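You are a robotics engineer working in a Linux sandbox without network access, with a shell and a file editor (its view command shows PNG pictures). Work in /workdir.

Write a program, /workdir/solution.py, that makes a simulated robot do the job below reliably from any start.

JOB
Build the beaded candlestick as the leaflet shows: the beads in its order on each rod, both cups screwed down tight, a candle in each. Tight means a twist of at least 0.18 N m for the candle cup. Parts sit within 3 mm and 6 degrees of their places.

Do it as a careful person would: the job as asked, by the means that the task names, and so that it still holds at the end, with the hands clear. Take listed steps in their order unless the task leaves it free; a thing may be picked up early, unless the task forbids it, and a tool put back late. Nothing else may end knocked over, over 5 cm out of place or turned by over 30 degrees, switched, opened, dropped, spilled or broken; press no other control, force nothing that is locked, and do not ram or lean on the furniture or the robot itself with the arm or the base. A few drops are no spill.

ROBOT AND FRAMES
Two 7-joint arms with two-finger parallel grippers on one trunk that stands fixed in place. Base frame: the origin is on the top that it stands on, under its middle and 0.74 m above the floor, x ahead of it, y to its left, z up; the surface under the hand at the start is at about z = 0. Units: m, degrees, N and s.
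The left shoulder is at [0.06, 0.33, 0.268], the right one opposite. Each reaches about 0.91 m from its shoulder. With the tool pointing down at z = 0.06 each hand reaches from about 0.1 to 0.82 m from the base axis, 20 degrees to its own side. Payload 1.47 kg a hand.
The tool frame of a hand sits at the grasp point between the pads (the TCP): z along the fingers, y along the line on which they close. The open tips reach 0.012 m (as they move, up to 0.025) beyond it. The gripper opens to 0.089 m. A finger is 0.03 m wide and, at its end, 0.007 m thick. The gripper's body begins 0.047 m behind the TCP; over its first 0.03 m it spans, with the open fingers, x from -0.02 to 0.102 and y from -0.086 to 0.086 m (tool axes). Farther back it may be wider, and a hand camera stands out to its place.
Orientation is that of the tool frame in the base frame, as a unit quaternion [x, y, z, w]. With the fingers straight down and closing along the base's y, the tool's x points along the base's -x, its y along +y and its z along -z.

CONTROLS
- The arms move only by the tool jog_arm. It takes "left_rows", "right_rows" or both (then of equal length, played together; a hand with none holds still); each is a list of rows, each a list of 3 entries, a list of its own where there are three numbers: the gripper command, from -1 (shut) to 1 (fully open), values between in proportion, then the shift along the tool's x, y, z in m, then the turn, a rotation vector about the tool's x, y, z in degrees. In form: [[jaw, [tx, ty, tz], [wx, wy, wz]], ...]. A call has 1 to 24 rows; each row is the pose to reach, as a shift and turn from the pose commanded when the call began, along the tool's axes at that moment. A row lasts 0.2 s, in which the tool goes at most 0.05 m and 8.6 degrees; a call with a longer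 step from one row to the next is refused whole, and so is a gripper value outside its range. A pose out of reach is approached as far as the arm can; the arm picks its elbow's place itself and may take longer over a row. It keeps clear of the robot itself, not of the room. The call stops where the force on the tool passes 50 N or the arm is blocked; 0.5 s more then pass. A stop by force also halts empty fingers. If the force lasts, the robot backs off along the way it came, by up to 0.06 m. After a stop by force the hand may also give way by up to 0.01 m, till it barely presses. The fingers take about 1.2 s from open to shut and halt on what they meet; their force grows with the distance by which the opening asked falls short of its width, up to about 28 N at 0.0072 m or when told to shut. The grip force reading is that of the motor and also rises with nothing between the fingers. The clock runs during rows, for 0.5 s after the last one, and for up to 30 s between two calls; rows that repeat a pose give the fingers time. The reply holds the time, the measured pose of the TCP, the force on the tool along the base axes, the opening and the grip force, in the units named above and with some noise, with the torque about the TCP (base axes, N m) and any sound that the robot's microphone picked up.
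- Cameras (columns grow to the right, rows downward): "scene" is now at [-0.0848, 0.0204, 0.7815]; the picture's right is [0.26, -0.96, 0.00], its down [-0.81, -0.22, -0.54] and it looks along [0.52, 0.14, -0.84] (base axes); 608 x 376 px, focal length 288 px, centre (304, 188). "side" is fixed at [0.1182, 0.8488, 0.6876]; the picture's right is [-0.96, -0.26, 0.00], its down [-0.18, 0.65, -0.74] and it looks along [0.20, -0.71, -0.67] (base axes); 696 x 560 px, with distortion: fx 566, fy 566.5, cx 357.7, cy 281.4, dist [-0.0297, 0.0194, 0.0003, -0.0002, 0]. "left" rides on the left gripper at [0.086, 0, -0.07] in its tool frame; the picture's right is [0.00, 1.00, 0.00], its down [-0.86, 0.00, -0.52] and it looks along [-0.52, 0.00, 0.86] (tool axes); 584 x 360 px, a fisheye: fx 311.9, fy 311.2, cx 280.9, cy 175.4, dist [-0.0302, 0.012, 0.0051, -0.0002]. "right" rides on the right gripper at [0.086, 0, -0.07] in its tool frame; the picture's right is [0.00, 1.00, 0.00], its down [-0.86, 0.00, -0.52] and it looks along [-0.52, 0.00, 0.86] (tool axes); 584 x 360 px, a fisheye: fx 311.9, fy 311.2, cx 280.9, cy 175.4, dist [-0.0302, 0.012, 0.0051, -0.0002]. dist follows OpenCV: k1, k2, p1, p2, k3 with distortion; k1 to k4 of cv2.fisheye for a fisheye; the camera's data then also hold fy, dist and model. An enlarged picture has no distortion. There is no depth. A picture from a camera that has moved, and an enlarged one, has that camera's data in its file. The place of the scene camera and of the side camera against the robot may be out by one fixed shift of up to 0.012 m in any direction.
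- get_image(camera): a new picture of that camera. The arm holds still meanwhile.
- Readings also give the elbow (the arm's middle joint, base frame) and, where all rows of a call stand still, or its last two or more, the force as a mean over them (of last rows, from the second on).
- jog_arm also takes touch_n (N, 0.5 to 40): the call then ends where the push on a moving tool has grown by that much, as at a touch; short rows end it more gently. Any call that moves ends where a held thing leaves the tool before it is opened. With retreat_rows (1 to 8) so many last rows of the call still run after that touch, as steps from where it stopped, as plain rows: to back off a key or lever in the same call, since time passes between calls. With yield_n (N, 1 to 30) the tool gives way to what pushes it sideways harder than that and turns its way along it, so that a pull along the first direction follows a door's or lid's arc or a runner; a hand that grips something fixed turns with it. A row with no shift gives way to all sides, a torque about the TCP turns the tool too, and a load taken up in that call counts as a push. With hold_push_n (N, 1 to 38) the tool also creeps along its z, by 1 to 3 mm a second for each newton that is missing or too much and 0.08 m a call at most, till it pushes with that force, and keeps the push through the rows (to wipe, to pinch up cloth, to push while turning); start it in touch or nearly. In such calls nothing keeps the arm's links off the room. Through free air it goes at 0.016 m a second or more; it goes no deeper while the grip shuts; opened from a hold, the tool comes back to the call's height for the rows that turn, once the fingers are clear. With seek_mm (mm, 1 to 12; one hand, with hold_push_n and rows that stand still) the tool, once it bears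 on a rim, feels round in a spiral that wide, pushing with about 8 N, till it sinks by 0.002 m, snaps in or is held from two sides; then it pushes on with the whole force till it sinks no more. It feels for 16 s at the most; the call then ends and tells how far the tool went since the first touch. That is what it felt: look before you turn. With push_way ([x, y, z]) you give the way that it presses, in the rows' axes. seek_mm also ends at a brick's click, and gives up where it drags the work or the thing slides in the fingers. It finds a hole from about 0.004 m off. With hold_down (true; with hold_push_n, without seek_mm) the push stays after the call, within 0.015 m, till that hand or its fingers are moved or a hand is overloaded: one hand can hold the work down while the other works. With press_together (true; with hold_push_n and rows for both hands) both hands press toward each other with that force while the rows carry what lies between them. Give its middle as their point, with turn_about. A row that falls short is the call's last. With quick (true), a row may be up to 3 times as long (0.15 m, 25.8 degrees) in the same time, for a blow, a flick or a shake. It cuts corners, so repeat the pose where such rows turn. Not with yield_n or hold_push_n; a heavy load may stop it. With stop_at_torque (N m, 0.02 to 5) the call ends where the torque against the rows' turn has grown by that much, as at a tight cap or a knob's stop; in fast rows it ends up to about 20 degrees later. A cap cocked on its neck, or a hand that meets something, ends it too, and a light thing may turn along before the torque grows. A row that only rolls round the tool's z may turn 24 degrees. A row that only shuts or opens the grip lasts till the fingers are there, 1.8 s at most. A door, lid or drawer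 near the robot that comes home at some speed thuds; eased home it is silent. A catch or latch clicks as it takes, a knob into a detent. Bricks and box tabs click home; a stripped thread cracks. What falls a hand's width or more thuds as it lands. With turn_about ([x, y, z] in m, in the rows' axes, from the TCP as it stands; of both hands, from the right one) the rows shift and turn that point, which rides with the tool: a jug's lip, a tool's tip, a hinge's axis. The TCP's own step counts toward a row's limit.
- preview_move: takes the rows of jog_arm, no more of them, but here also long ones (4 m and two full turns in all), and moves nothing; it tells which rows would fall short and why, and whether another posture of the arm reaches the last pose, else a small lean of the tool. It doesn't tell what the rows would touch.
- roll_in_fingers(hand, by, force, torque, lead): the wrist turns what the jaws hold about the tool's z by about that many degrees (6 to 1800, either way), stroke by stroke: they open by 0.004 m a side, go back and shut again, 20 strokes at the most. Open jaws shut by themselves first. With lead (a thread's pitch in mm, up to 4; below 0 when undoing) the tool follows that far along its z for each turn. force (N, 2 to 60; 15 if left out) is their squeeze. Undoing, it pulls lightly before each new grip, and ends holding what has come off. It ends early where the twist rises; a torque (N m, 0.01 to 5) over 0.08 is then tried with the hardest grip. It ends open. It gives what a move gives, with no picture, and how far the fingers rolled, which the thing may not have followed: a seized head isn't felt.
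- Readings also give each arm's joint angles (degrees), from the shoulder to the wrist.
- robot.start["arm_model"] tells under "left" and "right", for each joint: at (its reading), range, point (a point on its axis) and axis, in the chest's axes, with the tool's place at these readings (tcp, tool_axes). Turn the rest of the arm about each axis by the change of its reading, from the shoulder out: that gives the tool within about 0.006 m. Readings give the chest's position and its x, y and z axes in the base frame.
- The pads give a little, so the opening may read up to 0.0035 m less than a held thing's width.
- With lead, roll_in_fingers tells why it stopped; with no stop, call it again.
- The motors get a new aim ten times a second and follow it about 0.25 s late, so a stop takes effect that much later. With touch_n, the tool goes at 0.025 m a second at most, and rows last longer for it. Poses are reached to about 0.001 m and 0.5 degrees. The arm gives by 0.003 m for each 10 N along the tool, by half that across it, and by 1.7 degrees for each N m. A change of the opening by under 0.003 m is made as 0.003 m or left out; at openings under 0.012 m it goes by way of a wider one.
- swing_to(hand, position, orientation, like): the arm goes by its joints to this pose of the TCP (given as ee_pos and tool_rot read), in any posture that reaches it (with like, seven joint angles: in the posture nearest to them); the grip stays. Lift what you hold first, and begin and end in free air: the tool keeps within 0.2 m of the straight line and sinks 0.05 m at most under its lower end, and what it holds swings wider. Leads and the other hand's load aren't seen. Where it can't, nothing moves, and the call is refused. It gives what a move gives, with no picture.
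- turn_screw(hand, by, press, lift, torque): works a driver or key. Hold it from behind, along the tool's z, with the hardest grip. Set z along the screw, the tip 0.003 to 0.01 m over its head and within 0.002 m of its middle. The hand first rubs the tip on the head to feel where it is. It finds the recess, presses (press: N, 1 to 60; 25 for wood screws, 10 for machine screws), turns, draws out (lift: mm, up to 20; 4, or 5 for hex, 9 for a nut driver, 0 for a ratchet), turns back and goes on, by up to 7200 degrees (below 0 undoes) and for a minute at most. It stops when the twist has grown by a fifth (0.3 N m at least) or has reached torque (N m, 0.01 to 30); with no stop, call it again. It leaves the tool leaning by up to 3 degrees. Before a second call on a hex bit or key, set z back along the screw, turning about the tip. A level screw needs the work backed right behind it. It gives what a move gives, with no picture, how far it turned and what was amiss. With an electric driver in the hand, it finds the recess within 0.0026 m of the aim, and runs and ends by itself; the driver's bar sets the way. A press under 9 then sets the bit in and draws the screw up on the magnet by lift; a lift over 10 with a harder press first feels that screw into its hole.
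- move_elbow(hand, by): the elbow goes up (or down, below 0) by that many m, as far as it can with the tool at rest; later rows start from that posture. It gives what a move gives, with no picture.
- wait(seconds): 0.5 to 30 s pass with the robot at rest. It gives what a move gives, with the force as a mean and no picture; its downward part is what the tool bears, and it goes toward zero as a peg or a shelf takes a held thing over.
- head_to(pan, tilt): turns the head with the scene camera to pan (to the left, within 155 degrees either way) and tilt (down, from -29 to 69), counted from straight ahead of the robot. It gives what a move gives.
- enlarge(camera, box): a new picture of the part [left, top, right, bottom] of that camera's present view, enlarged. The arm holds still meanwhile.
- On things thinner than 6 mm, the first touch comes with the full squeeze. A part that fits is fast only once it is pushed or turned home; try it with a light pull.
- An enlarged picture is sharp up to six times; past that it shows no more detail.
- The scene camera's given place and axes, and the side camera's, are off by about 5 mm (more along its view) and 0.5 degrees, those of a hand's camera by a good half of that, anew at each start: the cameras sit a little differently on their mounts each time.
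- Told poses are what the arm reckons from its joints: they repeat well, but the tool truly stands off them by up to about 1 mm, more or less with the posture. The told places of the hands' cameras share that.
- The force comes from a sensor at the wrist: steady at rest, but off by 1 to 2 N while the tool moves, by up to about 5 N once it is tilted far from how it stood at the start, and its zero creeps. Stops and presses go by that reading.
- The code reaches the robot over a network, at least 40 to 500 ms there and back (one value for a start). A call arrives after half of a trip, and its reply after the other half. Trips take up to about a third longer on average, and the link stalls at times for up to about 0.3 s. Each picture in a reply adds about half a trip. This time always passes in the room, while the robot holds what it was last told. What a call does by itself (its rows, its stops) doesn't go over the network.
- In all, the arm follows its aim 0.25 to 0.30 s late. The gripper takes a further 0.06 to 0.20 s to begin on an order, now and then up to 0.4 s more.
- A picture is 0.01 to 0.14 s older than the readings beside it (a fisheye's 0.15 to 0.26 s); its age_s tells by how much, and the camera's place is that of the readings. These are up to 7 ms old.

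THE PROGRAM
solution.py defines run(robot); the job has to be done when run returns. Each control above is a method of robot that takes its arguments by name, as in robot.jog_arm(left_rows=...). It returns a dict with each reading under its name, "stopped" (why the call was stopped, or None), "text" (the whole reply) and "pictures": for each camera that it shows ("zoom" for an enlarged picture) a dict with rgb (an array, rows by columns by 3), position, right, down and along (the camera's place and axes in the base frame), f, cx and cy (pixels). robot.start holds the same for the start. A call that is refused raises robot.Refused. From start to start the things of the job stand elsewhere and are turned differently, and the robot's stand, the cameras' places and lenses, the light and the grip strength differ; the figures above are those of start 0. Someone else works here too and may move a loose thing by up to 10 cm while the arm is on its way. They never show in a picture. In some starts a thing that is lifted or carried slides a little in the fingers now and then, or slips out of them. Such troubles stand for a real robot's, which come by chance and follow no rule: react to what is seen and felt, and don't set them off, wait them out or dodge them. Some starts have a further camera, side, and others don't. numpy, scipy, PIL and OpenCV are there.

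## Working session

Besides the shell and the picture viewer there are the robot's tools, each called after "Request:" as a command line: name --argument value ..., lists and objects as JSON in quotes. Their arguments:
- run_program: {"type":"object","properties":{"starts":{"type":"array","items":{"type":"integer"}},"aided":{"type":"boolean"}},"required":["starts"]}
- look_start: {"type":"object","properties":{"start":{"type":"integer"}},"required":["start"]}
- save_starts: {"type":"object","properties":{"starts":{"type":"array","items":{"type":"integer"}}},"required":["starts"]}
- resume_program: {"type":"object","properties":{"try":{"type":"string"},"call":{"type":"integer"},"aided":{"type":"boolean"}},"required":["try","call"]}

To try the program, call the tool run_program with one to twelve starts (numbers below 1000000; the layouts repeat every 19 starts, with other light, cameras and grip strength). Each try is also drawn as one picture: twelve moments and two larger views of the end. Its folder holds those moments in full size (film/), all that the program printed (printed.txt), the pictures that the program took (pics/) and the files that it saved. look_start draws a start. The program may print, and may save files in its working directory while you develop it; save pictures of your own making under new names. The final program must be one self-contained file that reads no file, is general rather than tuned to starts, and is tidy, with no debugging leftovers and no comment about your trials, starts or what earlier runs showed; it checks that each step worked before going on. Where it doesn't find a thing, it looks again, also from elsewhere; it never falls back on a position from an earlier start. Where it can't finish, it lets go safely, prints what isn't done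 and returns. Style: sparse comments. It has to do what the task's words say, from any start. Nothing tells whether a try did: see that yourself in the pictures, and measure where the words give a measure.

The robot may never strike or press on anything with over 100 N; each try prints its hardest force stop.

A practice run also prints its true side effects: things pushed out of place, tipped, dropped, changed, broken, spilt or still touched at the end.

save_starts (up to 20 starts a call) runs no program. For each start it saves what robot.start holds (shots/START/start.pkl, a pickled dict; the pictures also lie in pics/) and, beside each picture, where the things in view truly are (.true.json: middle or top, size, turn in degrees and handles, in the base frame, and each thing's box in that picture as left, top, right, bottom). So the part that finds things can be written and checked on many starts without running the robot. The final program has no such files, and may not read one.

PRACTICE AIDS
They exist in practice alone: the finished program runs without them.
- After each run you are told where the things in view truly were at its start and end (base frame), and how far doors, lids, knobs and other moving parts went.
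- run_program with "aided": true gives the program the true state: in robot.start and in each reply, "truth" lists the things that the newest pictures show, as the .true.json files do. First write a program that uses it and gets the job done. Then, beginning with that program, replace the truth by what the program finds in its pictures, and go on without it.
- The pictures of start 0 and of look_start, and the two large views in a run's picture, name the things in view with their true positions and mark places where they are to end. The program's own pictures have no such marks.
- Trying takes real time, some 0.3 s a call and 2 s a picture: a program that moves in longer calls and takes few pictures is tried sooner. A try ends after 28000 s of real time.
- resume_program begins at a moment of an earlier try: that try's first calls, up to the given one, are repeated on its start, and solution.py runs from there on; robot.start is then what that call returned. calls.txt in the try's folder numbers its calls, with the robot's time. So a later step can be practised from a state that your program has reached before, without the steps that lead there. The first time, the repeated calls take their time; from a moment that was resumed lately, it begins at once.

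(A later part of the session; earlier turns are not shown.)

```bash
cd /workdir && cat src/10_kin.py src/20_space.py
```

```text
# ---------------------------------------------------------------- arm geometry

SHOULDER = {"left": np.array([0.06, 0.33, 0.268]), "right": np.array([0.06, -0.33, 0.268])}
JOINT_SIGN = {"left": np.array([-1, 1, -1, 1, -1, 1, -1]), "right": np.ones(7)}
JOINT_LOW = np.radians([-175, -116, -175, -3, -175, -95, -175])
JOINT_HIGH = np.radians([175, 118, 175, 181, 175, 178, 175])
EASY_LOW = np.radians([-166, -78, -85, 25, -76, 18, -166])
EASY_HIGH = np.radians([166, 85, 85, 166, 76, 165, 166])
UPPER_ARM = np.array([0.0525, 0, 0.293])
FOREARM = np.array([-0.0775, 0, 0.3425])
WRIST = np.array([-0.076, 0, 0.247])
HALF_TURN = np.diag([-1.0, -1.0, 1.0])
UP = np.array([0.0, 0.0, 1.0])


def unit(v):
    v = np.asarray(v, float)
    return v / np.maximum(np.linalg.norm(v, axis=-1, keepdims=True), 1e-12)


def about(axis, angle):
    c, s = np.cos(angle), np.sin(angle)
    i, j = (axis + 1) % 3, (axis + 2) % 3
    R = np.zeros(np.shape(angle) + (3, 3))
    R[..., axis, axis] = 1
    R[..., i, i], R[..., j, j], R[..., j, i], R[..., i, j] = c, c, s, -s
    return R


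def frame_on(axis):
    """Axes whose z is the given one."""
    x = unit(np.cross(axis, (0.31, 0.95, 0.07)))
    return np.stack([x, np.cross(axis, x), axis], -1)


def tool_down(yaw, tilt=0.0):
    """Fingers down, the camera looking toward yaw; a tilt above zero lowers the camera."""
    return about(2, np.radians(yaw)) @ np.diag([-1.0, 1.0, -1.0]) @ about(1, -np.radians(tilt))


def link_frames(hand, q):
    """Origins and axes of links 1 to 6 and of the tool, for postures q (n by 7, radians)."""
    q = np.atleast_2d(q) * JOINT_SIGN[hand]
    R = [about(2, q[:, 0])]
    for k in range(1, 7):
        R.append(R[-1] @ about(1 if k % 2 else 2, q[:, k]))
    shoulder = np.broadcast_to(SHOULDER[hand], (len(q), 3))
    elbow = shoulder + R[2] @ UPPER_ARM
    wrist = elbow + R[3] @ FOREARM
    R[6] = R[6] @ HALF_TURN
    return [shoulder, shoulder, elbow, elbow, wrist, wrist, wrist + R[5] @ WRIST], R


def postures(hand, p, R, step=4.0):
    """The easy postures that reach a tool pose, sampled along the last joint."""
    q7 = np.tile(np.radians(np.arange(-174, 174.1, step)), 2)
    side = np.repeat([1, -1], len(q7) // 2)
    R6 = R @ HALF_TURN @ about(2, -q7)
    d = p - R6 @ WRIST - SHOULDER[hand]
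    a, b = np.linalg.norm(UPPER_ARM), np.linalg.norm(FOREARM)
    bend = ((d * d).sum(1) - a * a - b * b) / (2 * a * b)
    q4 = math.atan2(UPPER_ARM[0], UPPER_ARM[2]) - math.atan2(FOREARM[0], FOREARM[2]) + np.arccos(np.clip(bend, -1, 1))
    fold = about(1, q4)
    w = unit(UPPER_ARM + fold @ FOREARM)
    along = (fold[:, :, 2] * w).sum(1)
    e = fold[:, :, 2] - along[:, None] * w
    d, y6 = unit(d), R6[:, :, 1]
    y_along = (y6 * d).sum(1)
    e1 = y6 - y_along[:, None] * d
    c = -along * y_along / np.maximum(np.linalg.norm(e, axis=1) * np.linalg.norm(e1, axis=1), 1e-9)
    valid = (np.abs(bend) < 1) & (np.abs(c) < 1)
    c, e, e1 = np.clip(c, -1, 1), unit(e), unit(e1)
    f = c[:, None] * e1 + (side * np.sqrt(1 - c * c))[:, None] * np.cross(d, e1)
    R3 = np.stack([d, f, np.cross(d, f)], 2) @ np.stack([w, e, np.cross(w, e)], 1)
    M = (R3 @ fold).transpose(0, 2, 1) @ R6
    q5, q6 = np.arctan2(-M[:, 0, 1], M[:, 1, 1]), np.arctan2(-M[:, 2, 0], M[:, 2, 2])
    found = []
    for s in (1, -1):
        q1 = np.arctan2(s * R3[:, 1, 2], s * R3[:, 0, 2])
        q3 = np.arctan2(s * R3[:, 2, 1], -s * R3[:, 2, 0])
        q2 = s * np.arccos(np.clip(R3[:, 2, 2], -1, 1))
        found.append(np.stack([q1, q2, q3, q4, q5, q6, q7], 1)[valid])
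    q = np.concatenate(found) * JOINT_SIGN[hand]
    return q[((q > EASY_LOW) & (q < EASY_HIGH)).all(1)]


# ---------------------------------------------------------------- free space

# link, x, y, z, radius; the left arm mirrors y
LINK_BALLS = np.array([
    (0, 0, 0, -0.07, 0.05), (0, 0, 0, 0, 0.052),
    (1, 0, 0.075, 0, 0.05), (1, 0, 0.08, 0.06, 0.05), (1, 0, 0.07, 0.12, 0.052), (1, 0, 0, 0.14, 0.05),
    (2, -0.0525, 0, -0.10, 0.048), (2, -0.035, 0.015, -0.06, 0.048), (2, 0, 0.045, 0, 0.048), (2, 0, 0, 0, 0.046),
    (3, 0, -0.05, 0, 0.046), (3, -0.04, -0.06, 0.02, 0.046), (3, -0.0775, -0.04, 0.05, 0.048),
    (3, -0.0775, 0, 0.11, 0.046), (3, -0.0775, 0, 0.17, 0.046),
    (4, 0, 0, -0.13, 0.044), (4, 0, -0.04, -0.09, 0.04), (4, 0, -0.065, -0.045, 0.04), (4, 0, -0.06, 0, 0.043),
    (5, 0, 0, 0, 0.043), (5, -0.076, 0, -0.012, 0.046), (5, -0.076, 0, 0.045, 0.041), (5, -0.035, 0, 0.02, 0.04),
])
BALL_LINK = LINK_BALLS[:, 0].astype(int)
TRUNK_BALLS = np.array(
    [(0.06, y, z, 0.051) for y in (0.33, -0.33) for z in np.arange(0.02, 0.19, 0.027)]
    + [(0.06 + 0.054 * math.cos(a), y + 0.054 * math.sin(a), 0.002, 0.011)
       for y in (0.33, -0.33) for a in np.arange(0, 6.28, 0.2)]
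    + [(-0.02, 0.33, 0.04, 0.04), (-0.02, -0.33, 0.04, 0.04)]
    + [(0, 0, 0.01, 0.048), (0, 0, 0.045, 0.05), (0.02, 0, 0.1, 0.04), (-0.03, 0, 0.1, 0.04), (-0.09, 0, 0.1, 0.04)]
    + [(-0.02 - 0.16 * (z - 0.1), 0, z, 0.035) for z in np.arange(0.14, 0.75, 0.04)]
    + [(-0.1, 0, 0.8, 0.09)])
CORNERS = np.array([(x, y, z) for x in (-1, 1) for y in (-1, 1) for z in (-1, 1)], float)
FULL_OPEN = 0.089
PAD_HALF = 0.016


def tip_reach(width):
    """How far the finger tips stand beyond the TCP at an opening."""
    return math.sqrt(0.055 ** 2 - ((width - 0.018) / 2) ** 2) - 0.0299


def hand_boxes(width, shut_to=None):
    """Middles and half sizes of boxes round the hand; the first two are the pads, swept down to shut_to."""
    inner = width if shut_to is None else shut_to
    tip, back, w = max(tip_reach(width), tip_reach(inner)), tip_reach(width), width / 2
    finger = [
        (-PAD_HALF, PAD_HALF, inner / 2, w + 0.007, back - 0.042, tip),
        (-0.0095, 0.0095, inner / 2 + 0.007, w + 0.0145, back - 0.052, tip - 0.008),
        (-0.014, 0.014, min(inner / 2 + 0.002, 0.014), w + 0.016, -0.05, tip - 0.041),
        (-0.008, 0.008, inner / 2 + 0.012, w + 0.032, back - 0.075, tip - 0.051),
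        (-0.008, 0.008, 0.045, min(w + 0.051, 0.087), back - 0.1, tip - 0.062),
    ]
    boxes = [(x0, x1, s * y0, s * y1, z0, z1) for x0, x1, y0, y1, z0, z1 in finger for s in (1, -1)] + [
        (-0.026, 0.026, -0.051, 0.051, -0.08, -0.047), (-0.036, 0.036, -0.05, 0.05, -0.18, -0.08),
        (-0.054, -0.026, -0.016, 0.016, -0.114, -0.077), (0.073, 0.107, -0.021, 0.021, -0.094, -0.058),
        (0.03, 0.08, -0.008, 0.008, -0.12, -0.078),
    ]
    boxes = np.array(boxes).reshape(-1, 3, 2)
    return boxes.mean(2), np.abs(boxes[..., 1] - boxes[..., 0]) / 2


def as_balls(points, radius):
    return np.column_stack([points, np.full(len(points), radius)])


def box_corners(boxes):
    return (boxes[0][:, None] + CORNERS * boxes[1][:, None]).reshape(-1, 3)


def box_distance(coordinates, middle, half):
    """Signed distance to a box; the coordinates run along the first axis."""
    d = [np.abs(c - m) - h for c, m, h in zip(coordinates, middle, half)]
    return np.sqrt(sum(np.maximum(v, 0) ** 2 for v in d)) + np.minimum(reduce(np.maximum, d), 0)


def boxes_to_balls(p, R, boxes, balls):
    """Least gap between the hand's boxes at n poses and balls (m by 4, or n by m by 4)."""
    gap = np.full(len(p), 1.0)
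    if balls.shape[-2]:
        local = np.ascontiguousarray(np.moveaxis((balls[..., :3] - p[:, None]) @ R, -1, 0), np.float32)
        distance = reduce(np.minimum, (box_distance(local, *box) for box in zip(*np.float32(boxes))))
        gap = (distance - balls[..., 3]).min(1)
    return gap


def ball_gaps(a, b):
    """Least gap between two sets of balls, for each of n postures."""
    if not b.shape[-2]:
        return np.full(len(a), 1.0)
    d = np.sqrt(sum((a[:, :, None, k] - b[..., None, :, k]) ** 2 for k in range(3)))
    return (d - a[:, :, None, 3] - b[..., None, :, 3]).min((1, 2))


def arm_balls(hand, origins, axes):
    centres = LINK_BALLS[:, 1:4] * (1, 1 if hand == "right" else -1, 1)
    at = np.stack([origins[k] + axes[k] @ c for k, c in zip(BALL_LINK, centres)], 1)
    return np.concatenate([at, np.broadcast_to(LINK_BALLS[:, 4:], at.shape[:2] + (1,))], 2)


def whole_arm_balls(hand, q, width):
    origins, axes = link_frames(hand, q)
    local = [(0, 0, z, 0.052) for z in (-0.08, -0.12, -0.16)] + [(0.09, 0, -0.076, 0.03), (0.055, 0, -0.1, 0.02)]
    for s in (1, -1):
        local += [(0, s * (width / 2 + 0.005), z, 0.022) for z in (0.008, -0.02)] + [(0, s * 0.058, -0.06, 0.032)]
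    local = np.array(local)
    hand_balls = np.column_stack([origins[6][0] + local[:, :3] @ axes[6][0].T, local[:, 3]])
    return np.vstack([arm_balls(hand, origins, axes)[0], hand_balls])


class Slab:
    """A flat box on the table: a parts board or the candlestick's base plate."""

    def __init__(self, middle, yaw, half, top):
        self.middle, self.yaw, self.half, self.top = np.array(middle, float), yaw, np.array(half, float), top

    def local(self, points):
        return (points[..., :2] - self.middle) @ about(2, self.yaw)[:2, :2]

    def world(self, xy, z):
        xy = self.middle + np.asarray(xy) @ about(2, self.yaw)[:2, :2].T
        return np.concatenate([xy, np.full(xy.shape[:-1] + (1,), z)], -1)

    def outside(self, points):
        return box_distance(np.moveaxis(self.local(points), -1, 0), (0, 0), self.half)

    def gap(self, points, wider=0.0):
        a, b = self.outside(points) - wider, points[..., 2] - self.top
        return np.hypot(np.maximum(a, 0), np.maximum(b, 0)) + np.minimum(np.maximum(a, b), 0)

    def rim(self, spacing):
        """Points along the top's edges, and the edges' directions."""
        corners = self.world(self.half * [(1, 1), (-1, 1), (-1, -1), (1, -1)], self.top)
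        points, ways = [], []
        for a, b in zip(corners, np.roll(corners, -1, 0)):
            t = np.linspace(0, 1, int(np.linalg.norm(b - a) / spacing) + 1, endpoint=False)[:, None]
            points.append(a + t * (b - a))
            ways.append(unit(b - a) + 0 * t)
        return np.vstack(points), np.vstack(ways)


class Room:
    """The walls, the shelf over the back of the table and the leaflet's stand, placed by its front edge's middle."""

    SHELF_DEPTH, SHELF_Z = 0.265, 0.645
    LEAFLET_HALF, LEAFLET_RISE = 0.209, np.array([0.152, 0, 0.268])

    def __init__(self, side_wall, back_wall, leaflet, leaflet_yaw=0.0):
        self.side_wall, self.back_wall = side_wall, back_wall
        self.leaflet, self.leaflet_yaw = np.array(leaflet), leaflet_yaw

    def leaflet_gap(self, points):
        x, y, z = np.moveaxis((points - self.leaflet) @ about(2, self.leaflet_yaw), -1, 0)
        back, _, up = unit(self.LEAFLET_RISE)
        return np.maximum(np.maximum(z * back - x * up, z - self.LEAFLET_RISE[2]), np.abs(y) - self.LEAFLET_HALF)

    def gap(self, points):
        x, y, z = np.moveaxis(points, -1, 0)
        shelf = np.maximum(self.back_wall - self.SHELF_DEPTH - x, self.SHELF_Z - z)
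        brackets = np.maximum(self.back_wall - 0.04 - x, 0.45 - z)
        far_end = np.maximum(self.side_wall + 1.25 - y, z - 0.12)
        return np.minimum.reduce([y - self.side_wall, self.back_wall - x, shelf, brackets, far_end,
                                  self.leaflet_gap(points)])


class Space:
    """What one arm has to keep clear of."""

    def __init__(self, hand, room, slabs, things, other_arm):
        self.hand, self.room, self.slabs, self.things = hand, room, slabs, things
        self.robot = np.vstack([TRUNK_BALLS, other_arm])
        own = np.hypot(*(self.robot[:, :2] - SHOULDER[hand][:2]).T) < 0.09
        self.foreign = self.robot[~(own & (self.robot[:, 2] < 0.2))]
        tall = things[things[:, 2] + things[:, 3] > 0.05]
        self.tall = tall[np.unique(np.round(tall[:, :3] / 0.012), axis=0, return_index=True)[1]]

    def ground_gap(self, points):
        return np.min([points[..., 2]] + [slab.gap(points, 0.0015) for slab in self.slabs], 0)

    def hand_gap(self, p, R, boxes, sink=0.0):
        """Gap between the hand at n poses and everything but its own arm; the ground counts as lower by sink."""
        corners = p[:, None] + box_corners(boxes) @ np.swapaxes(R, -1, -2)
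        gap = np.minimum(self.ground_gap(corners) + sink, self.room.gap(corners) - 0.005).min(1)
        low, high, R = corners.min(1), corners.max(1), np.broadcast_to(R, (len(p), 3, 3))
        balls = np.vstack([self.things, self.robot + (0, 0, 0, 0.006)])
        for start in range(0, len(p), 24):
            part = slice(start, start + 24)
            near = ((balls[:, :3] + balls[:, 3:] + 0.03 > low[part].min(0))
                    & (balls[:, :3] - balls[:, 3:] - 0.03 < high[part].max(0))).all(1)
            gap[part] = np.minimum(gap[part], boxes_to_balls(p[part], R[part], boxes, balls[near]))
        return np.minimum(gap, 0.03)

    def arm_gap(self, q, boxes):
        """Gap between the links at n postures and everything, the arm's own hand included."""
        origins, axes = link_frames(self.hand, q)
        balls = arm_balls(self.hand, origins, axes)
        moving, far = balls[:, BALL_LINK >= 1], balls[:, BALL_LINK >= 3]
        gap = (np.minimum(self.room.gap(moving[..., :3]), moving[..., 2] - 0.04) - moving[..., 3]).min(1) - 0.01
        return np.minimum.reduce([
            gap, ball_gaps(moving, self.foreign) - 0.01, ball_gaps(far, self.robot), ball_gaps(far, self.tall) - 0.015,
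            ball_gaps(balls[:, BALL_LINK >= 4], balls[:, BALL_LINK <= 1]),
            boxes_to_balls(origins[6], axes[6], boxes, balls[:, BALL_LINK <= 3])])

    def path_gap(self, q, boxes):
        origins, axes = link_frames(self.hand, q)
        return np.minimum(self.arm_gap(q, boxes) + 0.008, self.hand_gap(origins[6], axes[6], boxes))


def jacobian(hand, q):
    origins, axes = link_frames(hand, q)
    spin = np.stack([axes[k][:, :, 1 if k % 2 else 2] for k in range(7)], 1) * JOINT_SIGN[hand][:, None]
    lever = origins[6][:, None] - np.stack(origins, 1)
    return np.concatenate([np.cross(spin, lever), 0.3 * spin], 2).transpose(0, 2, 1), origins[6], axes[6]


def follow_line(space, q, p, R, boxes):
    """The posture in which a straight move of the tool to p, R ends, and the share of the way that the arm has clear."""
    _, (p0,), (R0,) = jacobian(space.hand, q)
    turn = Rotation.from_matrix(R @ R0.T).as_rotvec()
    steps = int(max(np.linalg.norm(p - p0) / 0.015, np.linalg.norm(turn) / 0.1)) + 1
    path = [q]
    for t in np.arange(1, steps + 1) / steps:
        aim = Rotation.from_rotvec(turn * t).as_matrix() @ R0
        for _ in range(2):
            (J,), (at,), (axes,) = jacobian(space.hand, q)
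            error = np.r_[p0 + t * (p - p0) - at, 0.3 * Rotation.from_matrix(aim @ axes.T).as_rotvec()]
            q = q + J.T @ np.linalg.solve(J @ J.T + 1e-5 * np.eye(6), error)
        if np.abs(error).max() > 0.003 or (q < JOINT_LOW + 0.07).any() or (q > JOINT_HIGH - 0.07).any():
            break
        path.append(q)
    gap = space.arm_gap(np.array(path), boxes)
    last = np.cumprod(gap > min(0.003, gap[0] - 0.001)).sum() - 1
    return path[last], last / steps


def ranked_postures(space, p, R, boxes, near):
    """Clear postures for a tool pose with their costs, the best first."""
    q = postures(space.hand, p, R, 6.0)
    q = q[link_frames(space.hand, q)[0][2][:, 2] > 0.3]
    if not len(q):
        return q, np.zeros(0)
    slack = np.minimum(q - EASY_LOW, EASY_HIGH - q)
    agility = np.linalg.svd(jacobian(space.hand, q)[0], compute_uv=False)[:, -1]
    cost = (np.abs(q - near) @ (0.15, 0.15, 0.15, 0.1, 0.12, 0.1, 0.05) + 0.15 * np.abs(q[:, [2, 4]]).sum(1)
            + 2 * np.maximum(0.25 - slack, 0).sum(1) + 20 * np.maximum(0.07 - agility, 0))
    order = np.argsort(cost)[:60]
    order = order[agility[order] > 0.025]
    q, cost = q[order], cost[order]
    if not len(q):
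        return q, cost
    gap = space.arm_gap(q, boxes)
    cost = cost + 30 * np.maximum(0.03 - gap, 0)
    order = [i for i in np.argsort(cost) if gap[i] > 0.004]
    return q[order], cost[order]


def joint_route(space, start, goal, boxes, rng):
    """Postures from start to goal that are joined by clear straight lines of the joints, or None."""
    ends = space.path_gap(np.array([start, goal]), boxes)

    def clear(a, b):
        q = np.linspace(a, b, int(np.abs(b - a).max() / 0.06) + 2)
        need = np.minimum.reduce([np.full(len(q), 0.022)] + [
            gap - 0.002 + 0.03 * np.abs(q - end).max(1) for gap, end in zip(ends, (start, goal))])
        return all((space.path_gap(q[i::4], boxes) >= need[i::4]).all() for i in range(min(4, len(q))))

    if clear(start, goal):
        return [start, goal]
    trees = [[(start, None)], [(goal, None)]]
    for attempt in range(500):
        grow, other = trees[attempt % 2], trees[1 - attempt % 2]
        spread = min(0.25 + attempt / 120, 1.3)
        aim = np.clip(start + rng.random() * (goal - start) + rng.normal(0, spread, 7), EASY_LOW, EASY_HIGH)
        parent = min(grow, key=lambda node: np.linalg.norm(node[0] - aim))
        aim = parent[0] + (aim - parent[0]) * min(1, 1.0 / np.abs(aim - parent[0]).max())
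        if link_frames(space.hand, aim)[0][6][0, 2] > 0.55 or not clear(parent[0], aim):
            continue
        grow.append((aim, parent))
        link = min(other, key=lambda node: np.linalg.norm(node[0] - aim))
        if clear(aim, link[0]):
            route = []
            for node in (grow[-1], link) if attempt % 2 == 0 else (link, grow[-1]):
                route.reverse()
                while node:
                    route.append(node[0])
                    node = node[1]
            short = [0]
            while short[-1] < len(route) - 1:
                i = short[-1]
                short.append(next(j for j in range(len(route) - 1, i, -1) if j == i + 1 or clear(route[i], route[j])))
            return [route[i] for i in short]
    return None
```

```bash
cd /workdir && cat src/30_view.py; cat dev/rec.py dev/common.py dev/e.py dev/lg.sh dev/ed.py; cat dev/e_tight.py; cat runs/020_start0/log.txt | cut -c1-200 | head -120
```

```text
# ---------------------------------------------------------------- pictures

MOUNT_AT = np.array([0.0864, 0.0, -0.0703])
MOUNT_AXES = unit([[0, 1, 0], [-0.856, 0, -0.517], [-0.517, 0, 0.856]])
FISHEYE_SIZE = (584, 360)


def sample(image, uv, nearest=False):
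    flat = np.clip(uv, -9, 9999).astype(np.float32).reshape(-1, 2)
    count = len(flat)
    grid = np.concatenate([flat, np.zeros((-count % 512 or 512, 2), np.float32)]).reshape(-1, 512, 2)
    values = cv2.remap(image, grid, None, cv2.INTER_NEAREST if nearest else cv2.INTER_LINEAR)
    return values.reshape(grid.shape[0] * 512, -1)[:count].reshape(uv.shape[:-1] + image.shape[2:])


def tones(rgb):
    """Log brightness, redness and yellowness."""
    r, g, b = np.moveaxis(np.log(np.asarray(rgb, np.float32) + 10), -1, 0)
    return np.stack([(r + g + b) / 3, r - g, g - b], -1)


class View:
    """An enlarged picture with its camera; offset is the camera's true shift and turn in its own axes."""

    def __init__(self, picture, offset=np.zeros(6)):
        self.picture = picture
        self.rgb = np.ascontiguousarray(picture["rgb"])
        self.f, self.middle = picture["f"], np.array([picture["cx"], picture["cy"]])
        self.told_at = np.array(picture["position"], float)
        self.told_axes = Rotation.from_matrix([picture["right"], picture["down"], picture["along"]]).as_matrix()
        self.tool_axes = Rotation.from_matrix(self.told_axes.T @ MOUNT_AXES).as_matrix()
        self.tool_at = self.told_at - self.tool_axes @ MOUNT_AT
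        self.open = np.ones(self.rgb.shape[:2], np.uint8)
        self.grey = np.array([np.median(tones(self.rgb[::8, ::8])[..., 0]), 0.03, 0.04])
        self.cache = {}
        self.correct(offset)

    def correct(self, offset):
        self.at = self.told_at + offset[:3] @ self.told_axes
        self.axes = Rotation.from_rotvec(offset[3:]).as_matrix().T @ self.told_axes

    def in_hand(self, hide=True):
        """The same picture with its camera placed in the tool's frame."""
        view = copy.copy(self)
        view.at, view.axes = (self.at - self.tool_at) @ self.tool_axes, self.axes @ self.tool_axes
        view.open = self.open if hide else np.ones_like(self.open)
        return view

    def without(self, local):
        """The same picture with the hull of some points of the tool's frame hidden."""
        view = copy.copy(self)
        view.open = self.open.copy()
        view.hide(self.tool_at + local @ self.tool_axes.T)
        return view

    def project(self, points):
        c = (points - self.at) @ self.axes.T
        return self.middle + self.f * c[..., :2] / np.maximum(c[..., 2:], 1e-4)

    def ray(self, uv):
        xy = (np.asarray(uv, float) - self.middle) / self.f
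        return unit(np.concatenate([xy, np.ones(xy.shape[:-1] + (1,))], -1) @ self.axes)

    def on_level(self, uv, z):
        ray = self.ray(uv)
        return self.at + ray * (z - self.at[2]) / ray[..., 2:]

    def scale(self, point):
        """Pixels for each metre at a point."""
        return self.f / max((point - self.at) @ self.axes[2], 0.02)

    def shows(self, points):
        return sample(self.open, self.project(points), True) > 0

    def hide(self, points):
        ahead = (points - self.at) @ self.axes[2] > 0.015
        if ahead.sum() > 2:
            hull = cv2.convexHull(np.clip(self.project(points[ahead]), -2e4, 2e4).astype(np.int32))
            cv2.fillConvexPoly(self.open, hull, 0)

    def hide_balls(self, balls):
        shell = unit(np.array([(x, y, z) for x in (-1, 0, 1) for y in (-1, 0, 1) for z in (-1, 0, 1) if x or y or z]))
        for ball in balls:
            if np.linalg.norm(ball[:3] - self.at) > ball[3] + 0.03:
                self.hide(ball[:3] + 1.05 * ball[3] * shell)

    def hide_room(self, room):
        side, rise = (0, room.LEAFLET_HALF + 0.004, 0), room.LEAFLET_RISE
        corners = np.array([np.multiply(s, side) + c for s in (1, -1) for c in ((-0.004, 0, 0), rise, rise * (1.1, 0, 0))])
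        solids = [room.leaflet + corners @ about(2, room.leaflet_yaw).T,
                  np.array([(x, room.side_wall + 0.01, z) for x in (-0.1, 0.8) for z in (0, 0.5)]),
                  np.array([(room.back_wall - 0.01, y, z) for y in (-0.6, 0.9) for z in (0, 0.5)])]
        for solid in solids:
            self.hide(np.linspace(solid[:, None], solid, 24).reshape(-1, 3))

    def hide_hand(self, width, margin=0.0007):
        for middle, half in list(zip(*hand_boxes(width)))[:11]:
            self.hide(self.tool_at + (middle + CORNERS * (half + margin)) @ self.tool_axes.T)

    def tones(self, blur):
        if ("tones", blur) not in self.cache:
            self.cache["tones", blur] = cv2.GaussianBlur(tones(self.rgb), (0, 0), blur)
        return self.cache["tones", blur]

    def contrast(self, blur):
        """The colour gradient's structure tensor, scaled to the height of a step."""
        if ("contrast", blur) not in self.cache:
            image = cv2.GaussianBlur(tones(self.rgb), (0, 0), blur) * np.float32([1, 1.3, 1]) * 2.5 * math.hypot(blur, 1)
            gx, gy = (cv2.Sobel(image, -1, *order, scale=1 / 8) for order in ((1, 0), (0, 1)))
            self.cache["contrast", blur] = np.dstack([(gx * gx).sum(2), (gx * gy).sum(2), (gy * gy).sum(2)])
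        return self.cache["contrast", blur]

    def normals(self, points, ways):
        uv = self.project(points)
        along = unit(self.project(points + 1e-4 * ways) - uv)
        return uv, along[..., ::-1] * (-1, 1)

    def edge(self, uv, normal, blur):
        """How strong an edge lies across the normals at these pixels."""
        xx, xy, yy = np.moveaxis(sample(self.contrast(blur), uv), -1, 0)
        nx, ny = np.float32(normal[..., 0]), np.float32(normal[..., 1])
        across = np.maximum(xx * nx * nx + 2 * xy * nx * ny + yy * ny * ny, 0)
        return np.maximum(np.sqrt(across) - np.sqrt(np.maximum(xx + yy - across, 0)), 0)

    def blur_for(self, point, size):
        return min((1.0, 1.5, 2.2, 3.3, 5.0, 7.5, 11.0), key=lambda b: abs(math.log(b / (size * self.scale(point)))))


def edge_support(views, outline_for, size):
    """For n guesses, the mean edge strength (0 to 1) along their outlines, and how many views' worth of them show."""
    total, seen = 0.0, 0.0
    for view in views:
        points, ways = outline_for(view)
        uv, normal = view.normals(points, ways)
        strength = view.edge(uv, normal, view.blur_for(points.reshape(-1, 3)[0], size))
        shown = sample(view.open, uv, True)
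        total = total + (shown * strength ** 2 / (strength ** 2 + 0.12 ** 2)).mean(-1)
        seen = seen + shown.mean(-1)
    return total / (seen + 0.15), seen


def nearest_edges(view, points, ways, reach):
    """Pixels, normals, signed steps to the best edge within reach (m), and the trust in each."""
    uv, normal = view.normals(points, ways)
    middle = points.mean(0)
    blur = view.blur_for(middle, reach / 4)
    pixels = max(reach * view.scale(middle), 2.0)
    steps = np.linspace(-pixels, pixels, 2 * int(min(1.5 * pixels / blur, 12)) + 5)
    line = uv[:, None] + steps[:, None] * normal[:, None]
    strength = view.edge(line, normal[:, None], blur)
    peak = (strength[:, 1:-1] >= strength[:, :-2]) & (strength[:, 1:-1] >= strength[:, 2:])
    trust = strength[:, 1:-1] ** 2 / (strength[:, 1:-1] ** 2 + 0.1 ** 2) * peak
    best = (trust * strength[:, 1:-1] ** 0.15 * np.exp(-(steps[1:-1] / pixels) ** 2)).argmax(1)
    rows = np.arange(len(uv))
    a, b, c = (strength[rows, best + k] for k in range(3))
    step = steps[best + 1] + np.clip((c - a) / np.maximum(4 * b - 2 * a - 2 * c, 1e-6), -1, 1) * (steps[1] - steps[0])
    shown = sample(view.open, line, True)[rows, best + 1] * sample(view.open, uv, True)
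    return uv, normal, step, trust[rows, best] * shown


class Fit:
    """The pose near at, R in which outline_for(view, at, R) lies on the views' edges.

    spread is the expected error of the shift (m) and turn (radians) along frame's axes, slack how far each view may
    be off across and along its sight, and reaches how far each round looks for edges. The search begins at start.
    share is how much of the outline found an edge.
    """

    def __init__(self, views, outline_for, at, R, spread, reaches, slack=(1e-5, 1e-5), frame=np.eye(3), start=None):
        self.at, self.R = at if start is None else start, R
        views = [view for view in views if view.shows(outline_for(view, self.at, R)[0]).any()] or views[:1]
        spread = np.r_[spread, np.tile((slack[0], slack[0], slack[1]), len(views))]
        sights = [frame_on(unit(at - view.at)) for view in views]
        x = np.r_[(self.at - at) @ frame, np.zeros(len(spread) - 3)]
        for reach in reaches:
            rows, misses, trusts, seen = [], [], [], 0
            for k, view in enumerate(views):
                points, ways = outline_for(view, self.at, self.R)
                lever, own = points - self.at, slice(6 + 3 * k, 9 + 3 * k)
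                points = points + sights[k] @ x[own]
                uv, normal, step, trust = nearest_edges(view, points, ways, reach)
                depth = np.maximum((points - view.at) @ view.axes[2], 0.02)[:, None]
                across = normal @ view.axes[:2]
                across = across - view.axes[2] * (across * (points - view.at)).sum(1)[:, None] / depth
                row = np.zeros((len(uv), len(x)))
                row[:, :6], row[:, own] = np.hstack([across @ frame, np.cross(lever, across) @ frame]), across @ sights[k]
                noise = np.maximum(reach / 2.5, 0.7 * depth / view.f)
                rows.append(row / noise)
                misses.append(step * (depth / noise)[:, 0] / view.f)
                trusts.append(trust)
                seen += sample(view.open, uv, True).sum()
            A, miss, trust = np.vstack(rows), np.concatenate(misses), np.concatenate(trusts)
            weight = trust / (1 + miss ** 2)
            for _ in range(4):
                H = A.T @ (A * weight[:, None]) + np.diag(spread ** -2.0)
                change = np.linalg.solve(H, A.T @ (weight * miss) - x / spread ** 2)
                weight = trust / (1 + (miss - A @ change) ** 2) ** 2
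            x = x + change
            self.at, self.R = at + frame @ x[:3], Rotation.from_rotvec(frame @ x[3:6]).as_matrix() @ R
        self.share = (trust * (np.abs(miss - A @ change) < 1.3)).sum() / (seen + 10)
        self.error = np.sqrt(np.diag(np.linalg.inv(H))[:6])
        self.shifts = [(view, sight @ x[6 + 3 * k:9 + 3 * k]) for k, (view, sight) in enumerate(zip(views, sights))]


def segments(ends, spacing):
    """Points along line segments, and the segments' directions."""
    counts = [int(np.linalg.norm(b - a) / spacing) + 2 for a, b in ends]
    return (np.vstack([np.linspace(a, b, n) for (a, b), n in zip(ends, counts)]),
            np.repeat(unit(ends[:, 1] - ends[:, 0]), counts, 0))


def finger_outline(width):
    """Edges of both fingers that stand out against the table, in the tool's frame."""
    edges = 0.001 * np.array([
        [(-11, 0, -1.05), (10, 0, -1.05)], [(-14.7, 0, -5), (-14.7, 0, -34)], [(13.8, 3, 0.15), (13.8, 6, 0.15)],
        [(15.77, 6.92, -3), (15.77, 6.92, -9)], [(7.8, 13.86, -13), (7.8, 13.86, -26)],
    ]) + (0, width / 2, tip_reach(width))
    return segments(np.vstack([edges, edges * (1, -1, 1)]), 0.0012)


def mount_error(views):
    """How a hand's camera truly sits on its mount, from pictures of the fingers; and the share of edges found."""
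    views = [view.in_hand(hide=False) for view in views]
    shifts = np.mgrid[-0.007:0.0071:0.0007, -0.007:0.0071:0.0007, -0.012:0.0121:0.002].reshape(3, -1).T @ MOUNT_AXES

    def placed(view, at, R):
        points, ways = finger_outline(view.width)
        return at + (points - MOUNT_AT) @ R.T, ways @ R.T

    support, _ = edge_support(views, lambda view: placed(view, MOUNT_AT + shifts[:, None], np.eye(3)), 0.0005)
    fit = Fit(views, placed, MOUNT_AT + shifts[support.argmax()], np.eye(3), [0.003] * 3 + [0.004] * 3,
              (0.0015, 0.001, 0.0006, 0.0004, 0.0003))
    turn = Rotation.from_matrix(fit.R.T).as_rotvec()
    return np.r_[MOUNT_AXES @ fit.R.T @ (MOUNT_AT - fit.at), MOUNT_AXES @ turn], fit.share

# ---- dev recorder
import pickle, time, sys, traceback
class Rec:
    def __init__(s,robot):
        s.robot=robot; s.start=robot.start; s.Refused=robot.Refused; s.f=open('calls.pkl','wb'); s.n=0; s.last_t=0; s.txt=open('log.txt','w'); s.t0=time.time()
        s.dump('start',{},robot.start)
    def dump(s,name,k,r):
        r=dict(r); r['pictures']={c:{a:(cv2.imencode('.webp',b[...,::-1],[cv2.IMWRITE_WEBP_QUALITY,97])[1].tobytes() if a=='rgb' else b) for a,b in p.items()} for c,p in r.get('pictures',{}).items()}
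        pickle.dump((name,k,r),s.f); s.f.flush()
    def __getattr__(s,name):
        def f(**k):
            s.n+=1
            try: r=getattr(s.robot,name)(**k)
            except s.Refused as e:
                s.dump(name,k,{'refused':str(e)}); note('REFUSED',name,e); raise
            s.dump(name,k,r); s.last_t=r.get('t',s.last_t)
            if r.get('stopped') and 'as was asked' not in r['stopped']: note('stopped',name,r['stopped'][:95])
            if r.get('truth'): s.truth=r['truth']
            for l in r['text'].split('\n'):
                if any(w in l for w in('sound','leant','hear','left the','thud','crack','click')): note('TEXT',l[:200])
            return r
        return f
REC=None
def note(*a):
    if REC: print('[%d %.0fs]'%(REC.n,time.time()-REC.t0),*a,file=REC.txt,flush=True)
    else: print(*a)
np.set_printoptions(precision=4,suppress=True,linewidth=200)
_run=run
_enl=Rig.enlarge
def _enlarge(self,camera,box):
    v=_enl(self,camera,box); v.index=REC.n; v.offset=self.offset[camera]; v.hidden=None; return v
Rig.enlarge=_enlarge
_wo=View.without
def _without(self,local):
    v=_wo(self,local); v.hidden=local; return v
View.without=_without
CAP=open('cap.pkl','wb')
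def _enc(a):
    if isinstance(a,View): return ('View',a.index,a.offset,a.grey,a.hidden)
    if isinstance(a,Kind): return ('Kind',a.name)
    if isinstance(a,Shape): return ('Rod',ROD_ENDS.index(a))
    if isinstance(a,(Part,Hold,Slab,Room)): return (type(a).__name__,{k:_enc(b) for k,b in a.__dict__.items() if k not in('balls','failed')})
    if isinstance(a,list): return [_enc(b) for b in a]
    return a
def _cap(name):
    f=globals()[name]
    def g(*a,**k):
        pickle.dump((name,REC.n,_enc(list(a)),k),CAP); CAP.flush(); return f(*a,**k)
    globals()[name]=g
for _n in('locate_closely','locate_held','locate_upright'): _cap(_n)
_read=World.read
def _wread(self,views,held):
    pickle.dump(('read',REC.n,_enc([self.room,views,held,[list(s) for s in self.stand.stacks],list(self.stand.tight)]),{}),CAP)
    _read(self,views,held)
    pickle.dump(('world',REC.n,_enc([self.room,self.boards,list(self.stand.tips),self.parts]),{}),CAP); CAP.flush()
    note('survey tips',self.stand.tips,len(self.parts),'weak',[(p.kind.name,p.at.round(3).tolist(),round(float(p.score),2)) for p in self.parts if p.score<0.4])
World.read=_wread
def run(robot):
    global REC
    REC=Rec(robot)
    try: _run(REC)
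    except Exception:
        note(traceback.format_exc()); print(traceback.format_exc()[-600:])
    note('END t',REC.last_t); print('calls',REC.n,'t',REC.last_t,'real %.0f'%(time.time()-REC.t0))

#!/usr/bin/env python3
import sys,re
run=sys.argv[1]; a=int(sys.argv[2]) if len(sys.argv)>2 else 0; b=int(sys.argv[3]) if len(sys.argv)>3 else 99999; pat=sys.argv[4] if len(sys.argv)>4 else ''
def short(m):
    x=float(m.group(0)); return ('%.1f'%x if abs(x)>=1.5 else '%.3f'%x).rstrip('0').rstrip('.').replace('0.','.',1) if abs(x)<1 else '%.1f'%x
for l in open(f'/workdir/runs/{run}/log.txt'):
    m=re.match(r'\[(\d+) ',l)
    if m and not a<=int(m.group(1))<=b or not re.search(pat,l): continue
    l=re.sub(r'-?\d+\.\d{3,}',short,l.rstrip()).replace(' bead',''); l=re.sub(' +',' ',l).replace('[ ','[').replace(' ]',']')
    print(re.sub(r'^\[(\d+) \d+s\]',r'\1',l)[:220])
def sub(f,a,b):
    f='/workdir/'+f; s=open(f).read(); assert s.count(a)==1,(f,a,s.count(a)); open(f,'w').write(s.replace(a,b))
def between(f,a,b,new):
    """replace from the start of a up to the start of b (None = end)"""
    f='/workdir/'+f; s=open(f).read(); assert s.count(a)==1,(f,a,s.count(a)); i=s.index(a); j=len(s) if b is None else s.index(b,i+1); open(f,'w').write(s[:i]+new+s[j:])
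def _run(robot):
    rig=Rig(robot); h='right'; rig.opening[h]=0.04
    def steps(tag,d,n):
        rig.grip(h,0); z0=rig.state[h+'_wrist_torque'][2]; out=[]; R0=rig.pose(h)[1]
        for i in range(n):
            rig.call('jog_arm',right_rows=[[-1,[0,0,0],[0,0,d]]]*2); out.append(rig.state[h+'_wrist_torque'][2])
        note(tag,'z0',z0,out,'turned %.1f'%Rotation.from_matrix(R0.T@rig.pose(h)[1]).as_rotvec(degrees=True)[2],rig.force('left'),rig.state['left_wrist_torque']); rig.grip(h,0.04)
    def roll(t):
        r=rig.call('roll_in_fingers',hand=h,by=360,lead=1,torque=t,force=15); note('roll',t,r.get('fingers rolled'),r['stopped'],rig.pose(h)[0])
    steps('fwd',0.7,8); steps('back',-0.7,8); steps('back',-3,10)
    roll(0.3); steps('back',-0.7,8); steps('back',-3,10)
    roll(0.3); steps('fwd',0.7,8); steps('fwd',3,6); steps('back',-0.7,8); steps('back',-3,12)
    roll(0.2); steps('fwd',0.7,8); steps('fwd',3,8)
[9 14s] fwd z0 0.01 [0.23, 0.29, 0.41, 0.42, 0.39, 0.4, 0.36, 0.36] turned 5.0 [-1.2  0.3 15.5] [-0.14, -0.06, -0.01]
[19 31s] back z0 0.02 [-0.09, -0.09, -0.04, -0.05, -0.03, -0.05, -0.2, -0.21] turned -5.0 [-1.3  0.2 15.6] [-0.14, -0.06, 0.02]
[31 54s] back z0 0.02 [-0.23, -0.2, -0.21, -0.18, -0.14, -0.13, -0.1, -0.07, -0.03, 0.0] turned -29.8 [-1.2  0.2 15.7] [-0.14, -0.06, 0.03]
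[33 74s] stopped roll_in_fingers the twist at the wrist rose to the torque asked for
[33 74s] roll 0.3 20.0 the twist at the wrist rose to the torque asked for [0.3953 0.0709 0.1719]
[42 88s] back z0 0.03 [-0.12, -0.2, -0.23, -0.22, -0.21, -0.22, -0.19, -0.23] turned -5.1 [-1.2  0.5 15.7] [-0.15, -0.05, -0.02]
[54 108s] back z0 0.02 [-0.18, -0.18, -0.13, -0.11, -0.09, -0.06, -0.01, 0.02, -0.01, -0.01] turned -30.1 [-1.3  0.5 15.5] [-0.15, -0.06, -0.03]
[56 130s] stopped roll_in_fingers the twist at the wrist rose to the torque asked for
[56 130s] roll 0.3 20.0 the twist at the wrist rose to the torque asked for [0.3955 0.0708 0.1722]
[65 145s] fwd z0 0.01 [0.25, 0.41, 0.46, 0.49, 0.4, 0.43, 0.43, 0.35] turned 5.2 [-1.1  0.4 15.7] [-0.13, -0.04, -0.02]
[73 157s] fwd z0 0.01 [0.3, 0.28, 0.24, 0.2, 0.16, 0.1] turned 17.8 [-1.3  0.5 15.8] [-0.14, -0.05, 0.0]
[83 174s] back z0 0.01 [-0.24, -0.21, -0.23, -0.23, -0.23, -0.24, -0.22, -0.22] turned -5.2 [-1.2  0.6 15.9] [-0.13, -0.04, -0.01]
[97 198s] back z0 0.01 [-0.21, -0.18, -0.15, -0.11, -0.09, -0.05, -0.02, 0.0, -0.02, -0.01, -0.01, -0.01] turned -36.1 [-1.1  0.5 15.6] [-0.15, -0.05, -0.03]
[99 221s] stopped roll_in_fingers the twist at the wrist rose to the torque asked for
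[99 221s] roll 0.2 20.0 the twist at the wrist rose to the torque asked for [0.3951 0.0704 0.1729]
[108 238s] fwd z0 0.0 [0.23, 0.24, 0.25, 0.24, 0.23, 0.26, 0.22, 0.26] turned 4.7 [-1.   0.4 15.9] [-0.13, -0.04, -0.01]
[118 256s] fwd z0 0.01 [0.26, 0.37, 0.43, 0.32, 0.32, 0.25, 0.23, 0.21] turned 23.6 [-1.   0.4 15.8] [-0.14, -0.05, -0.04]
[119 258s] END t 620.7
```

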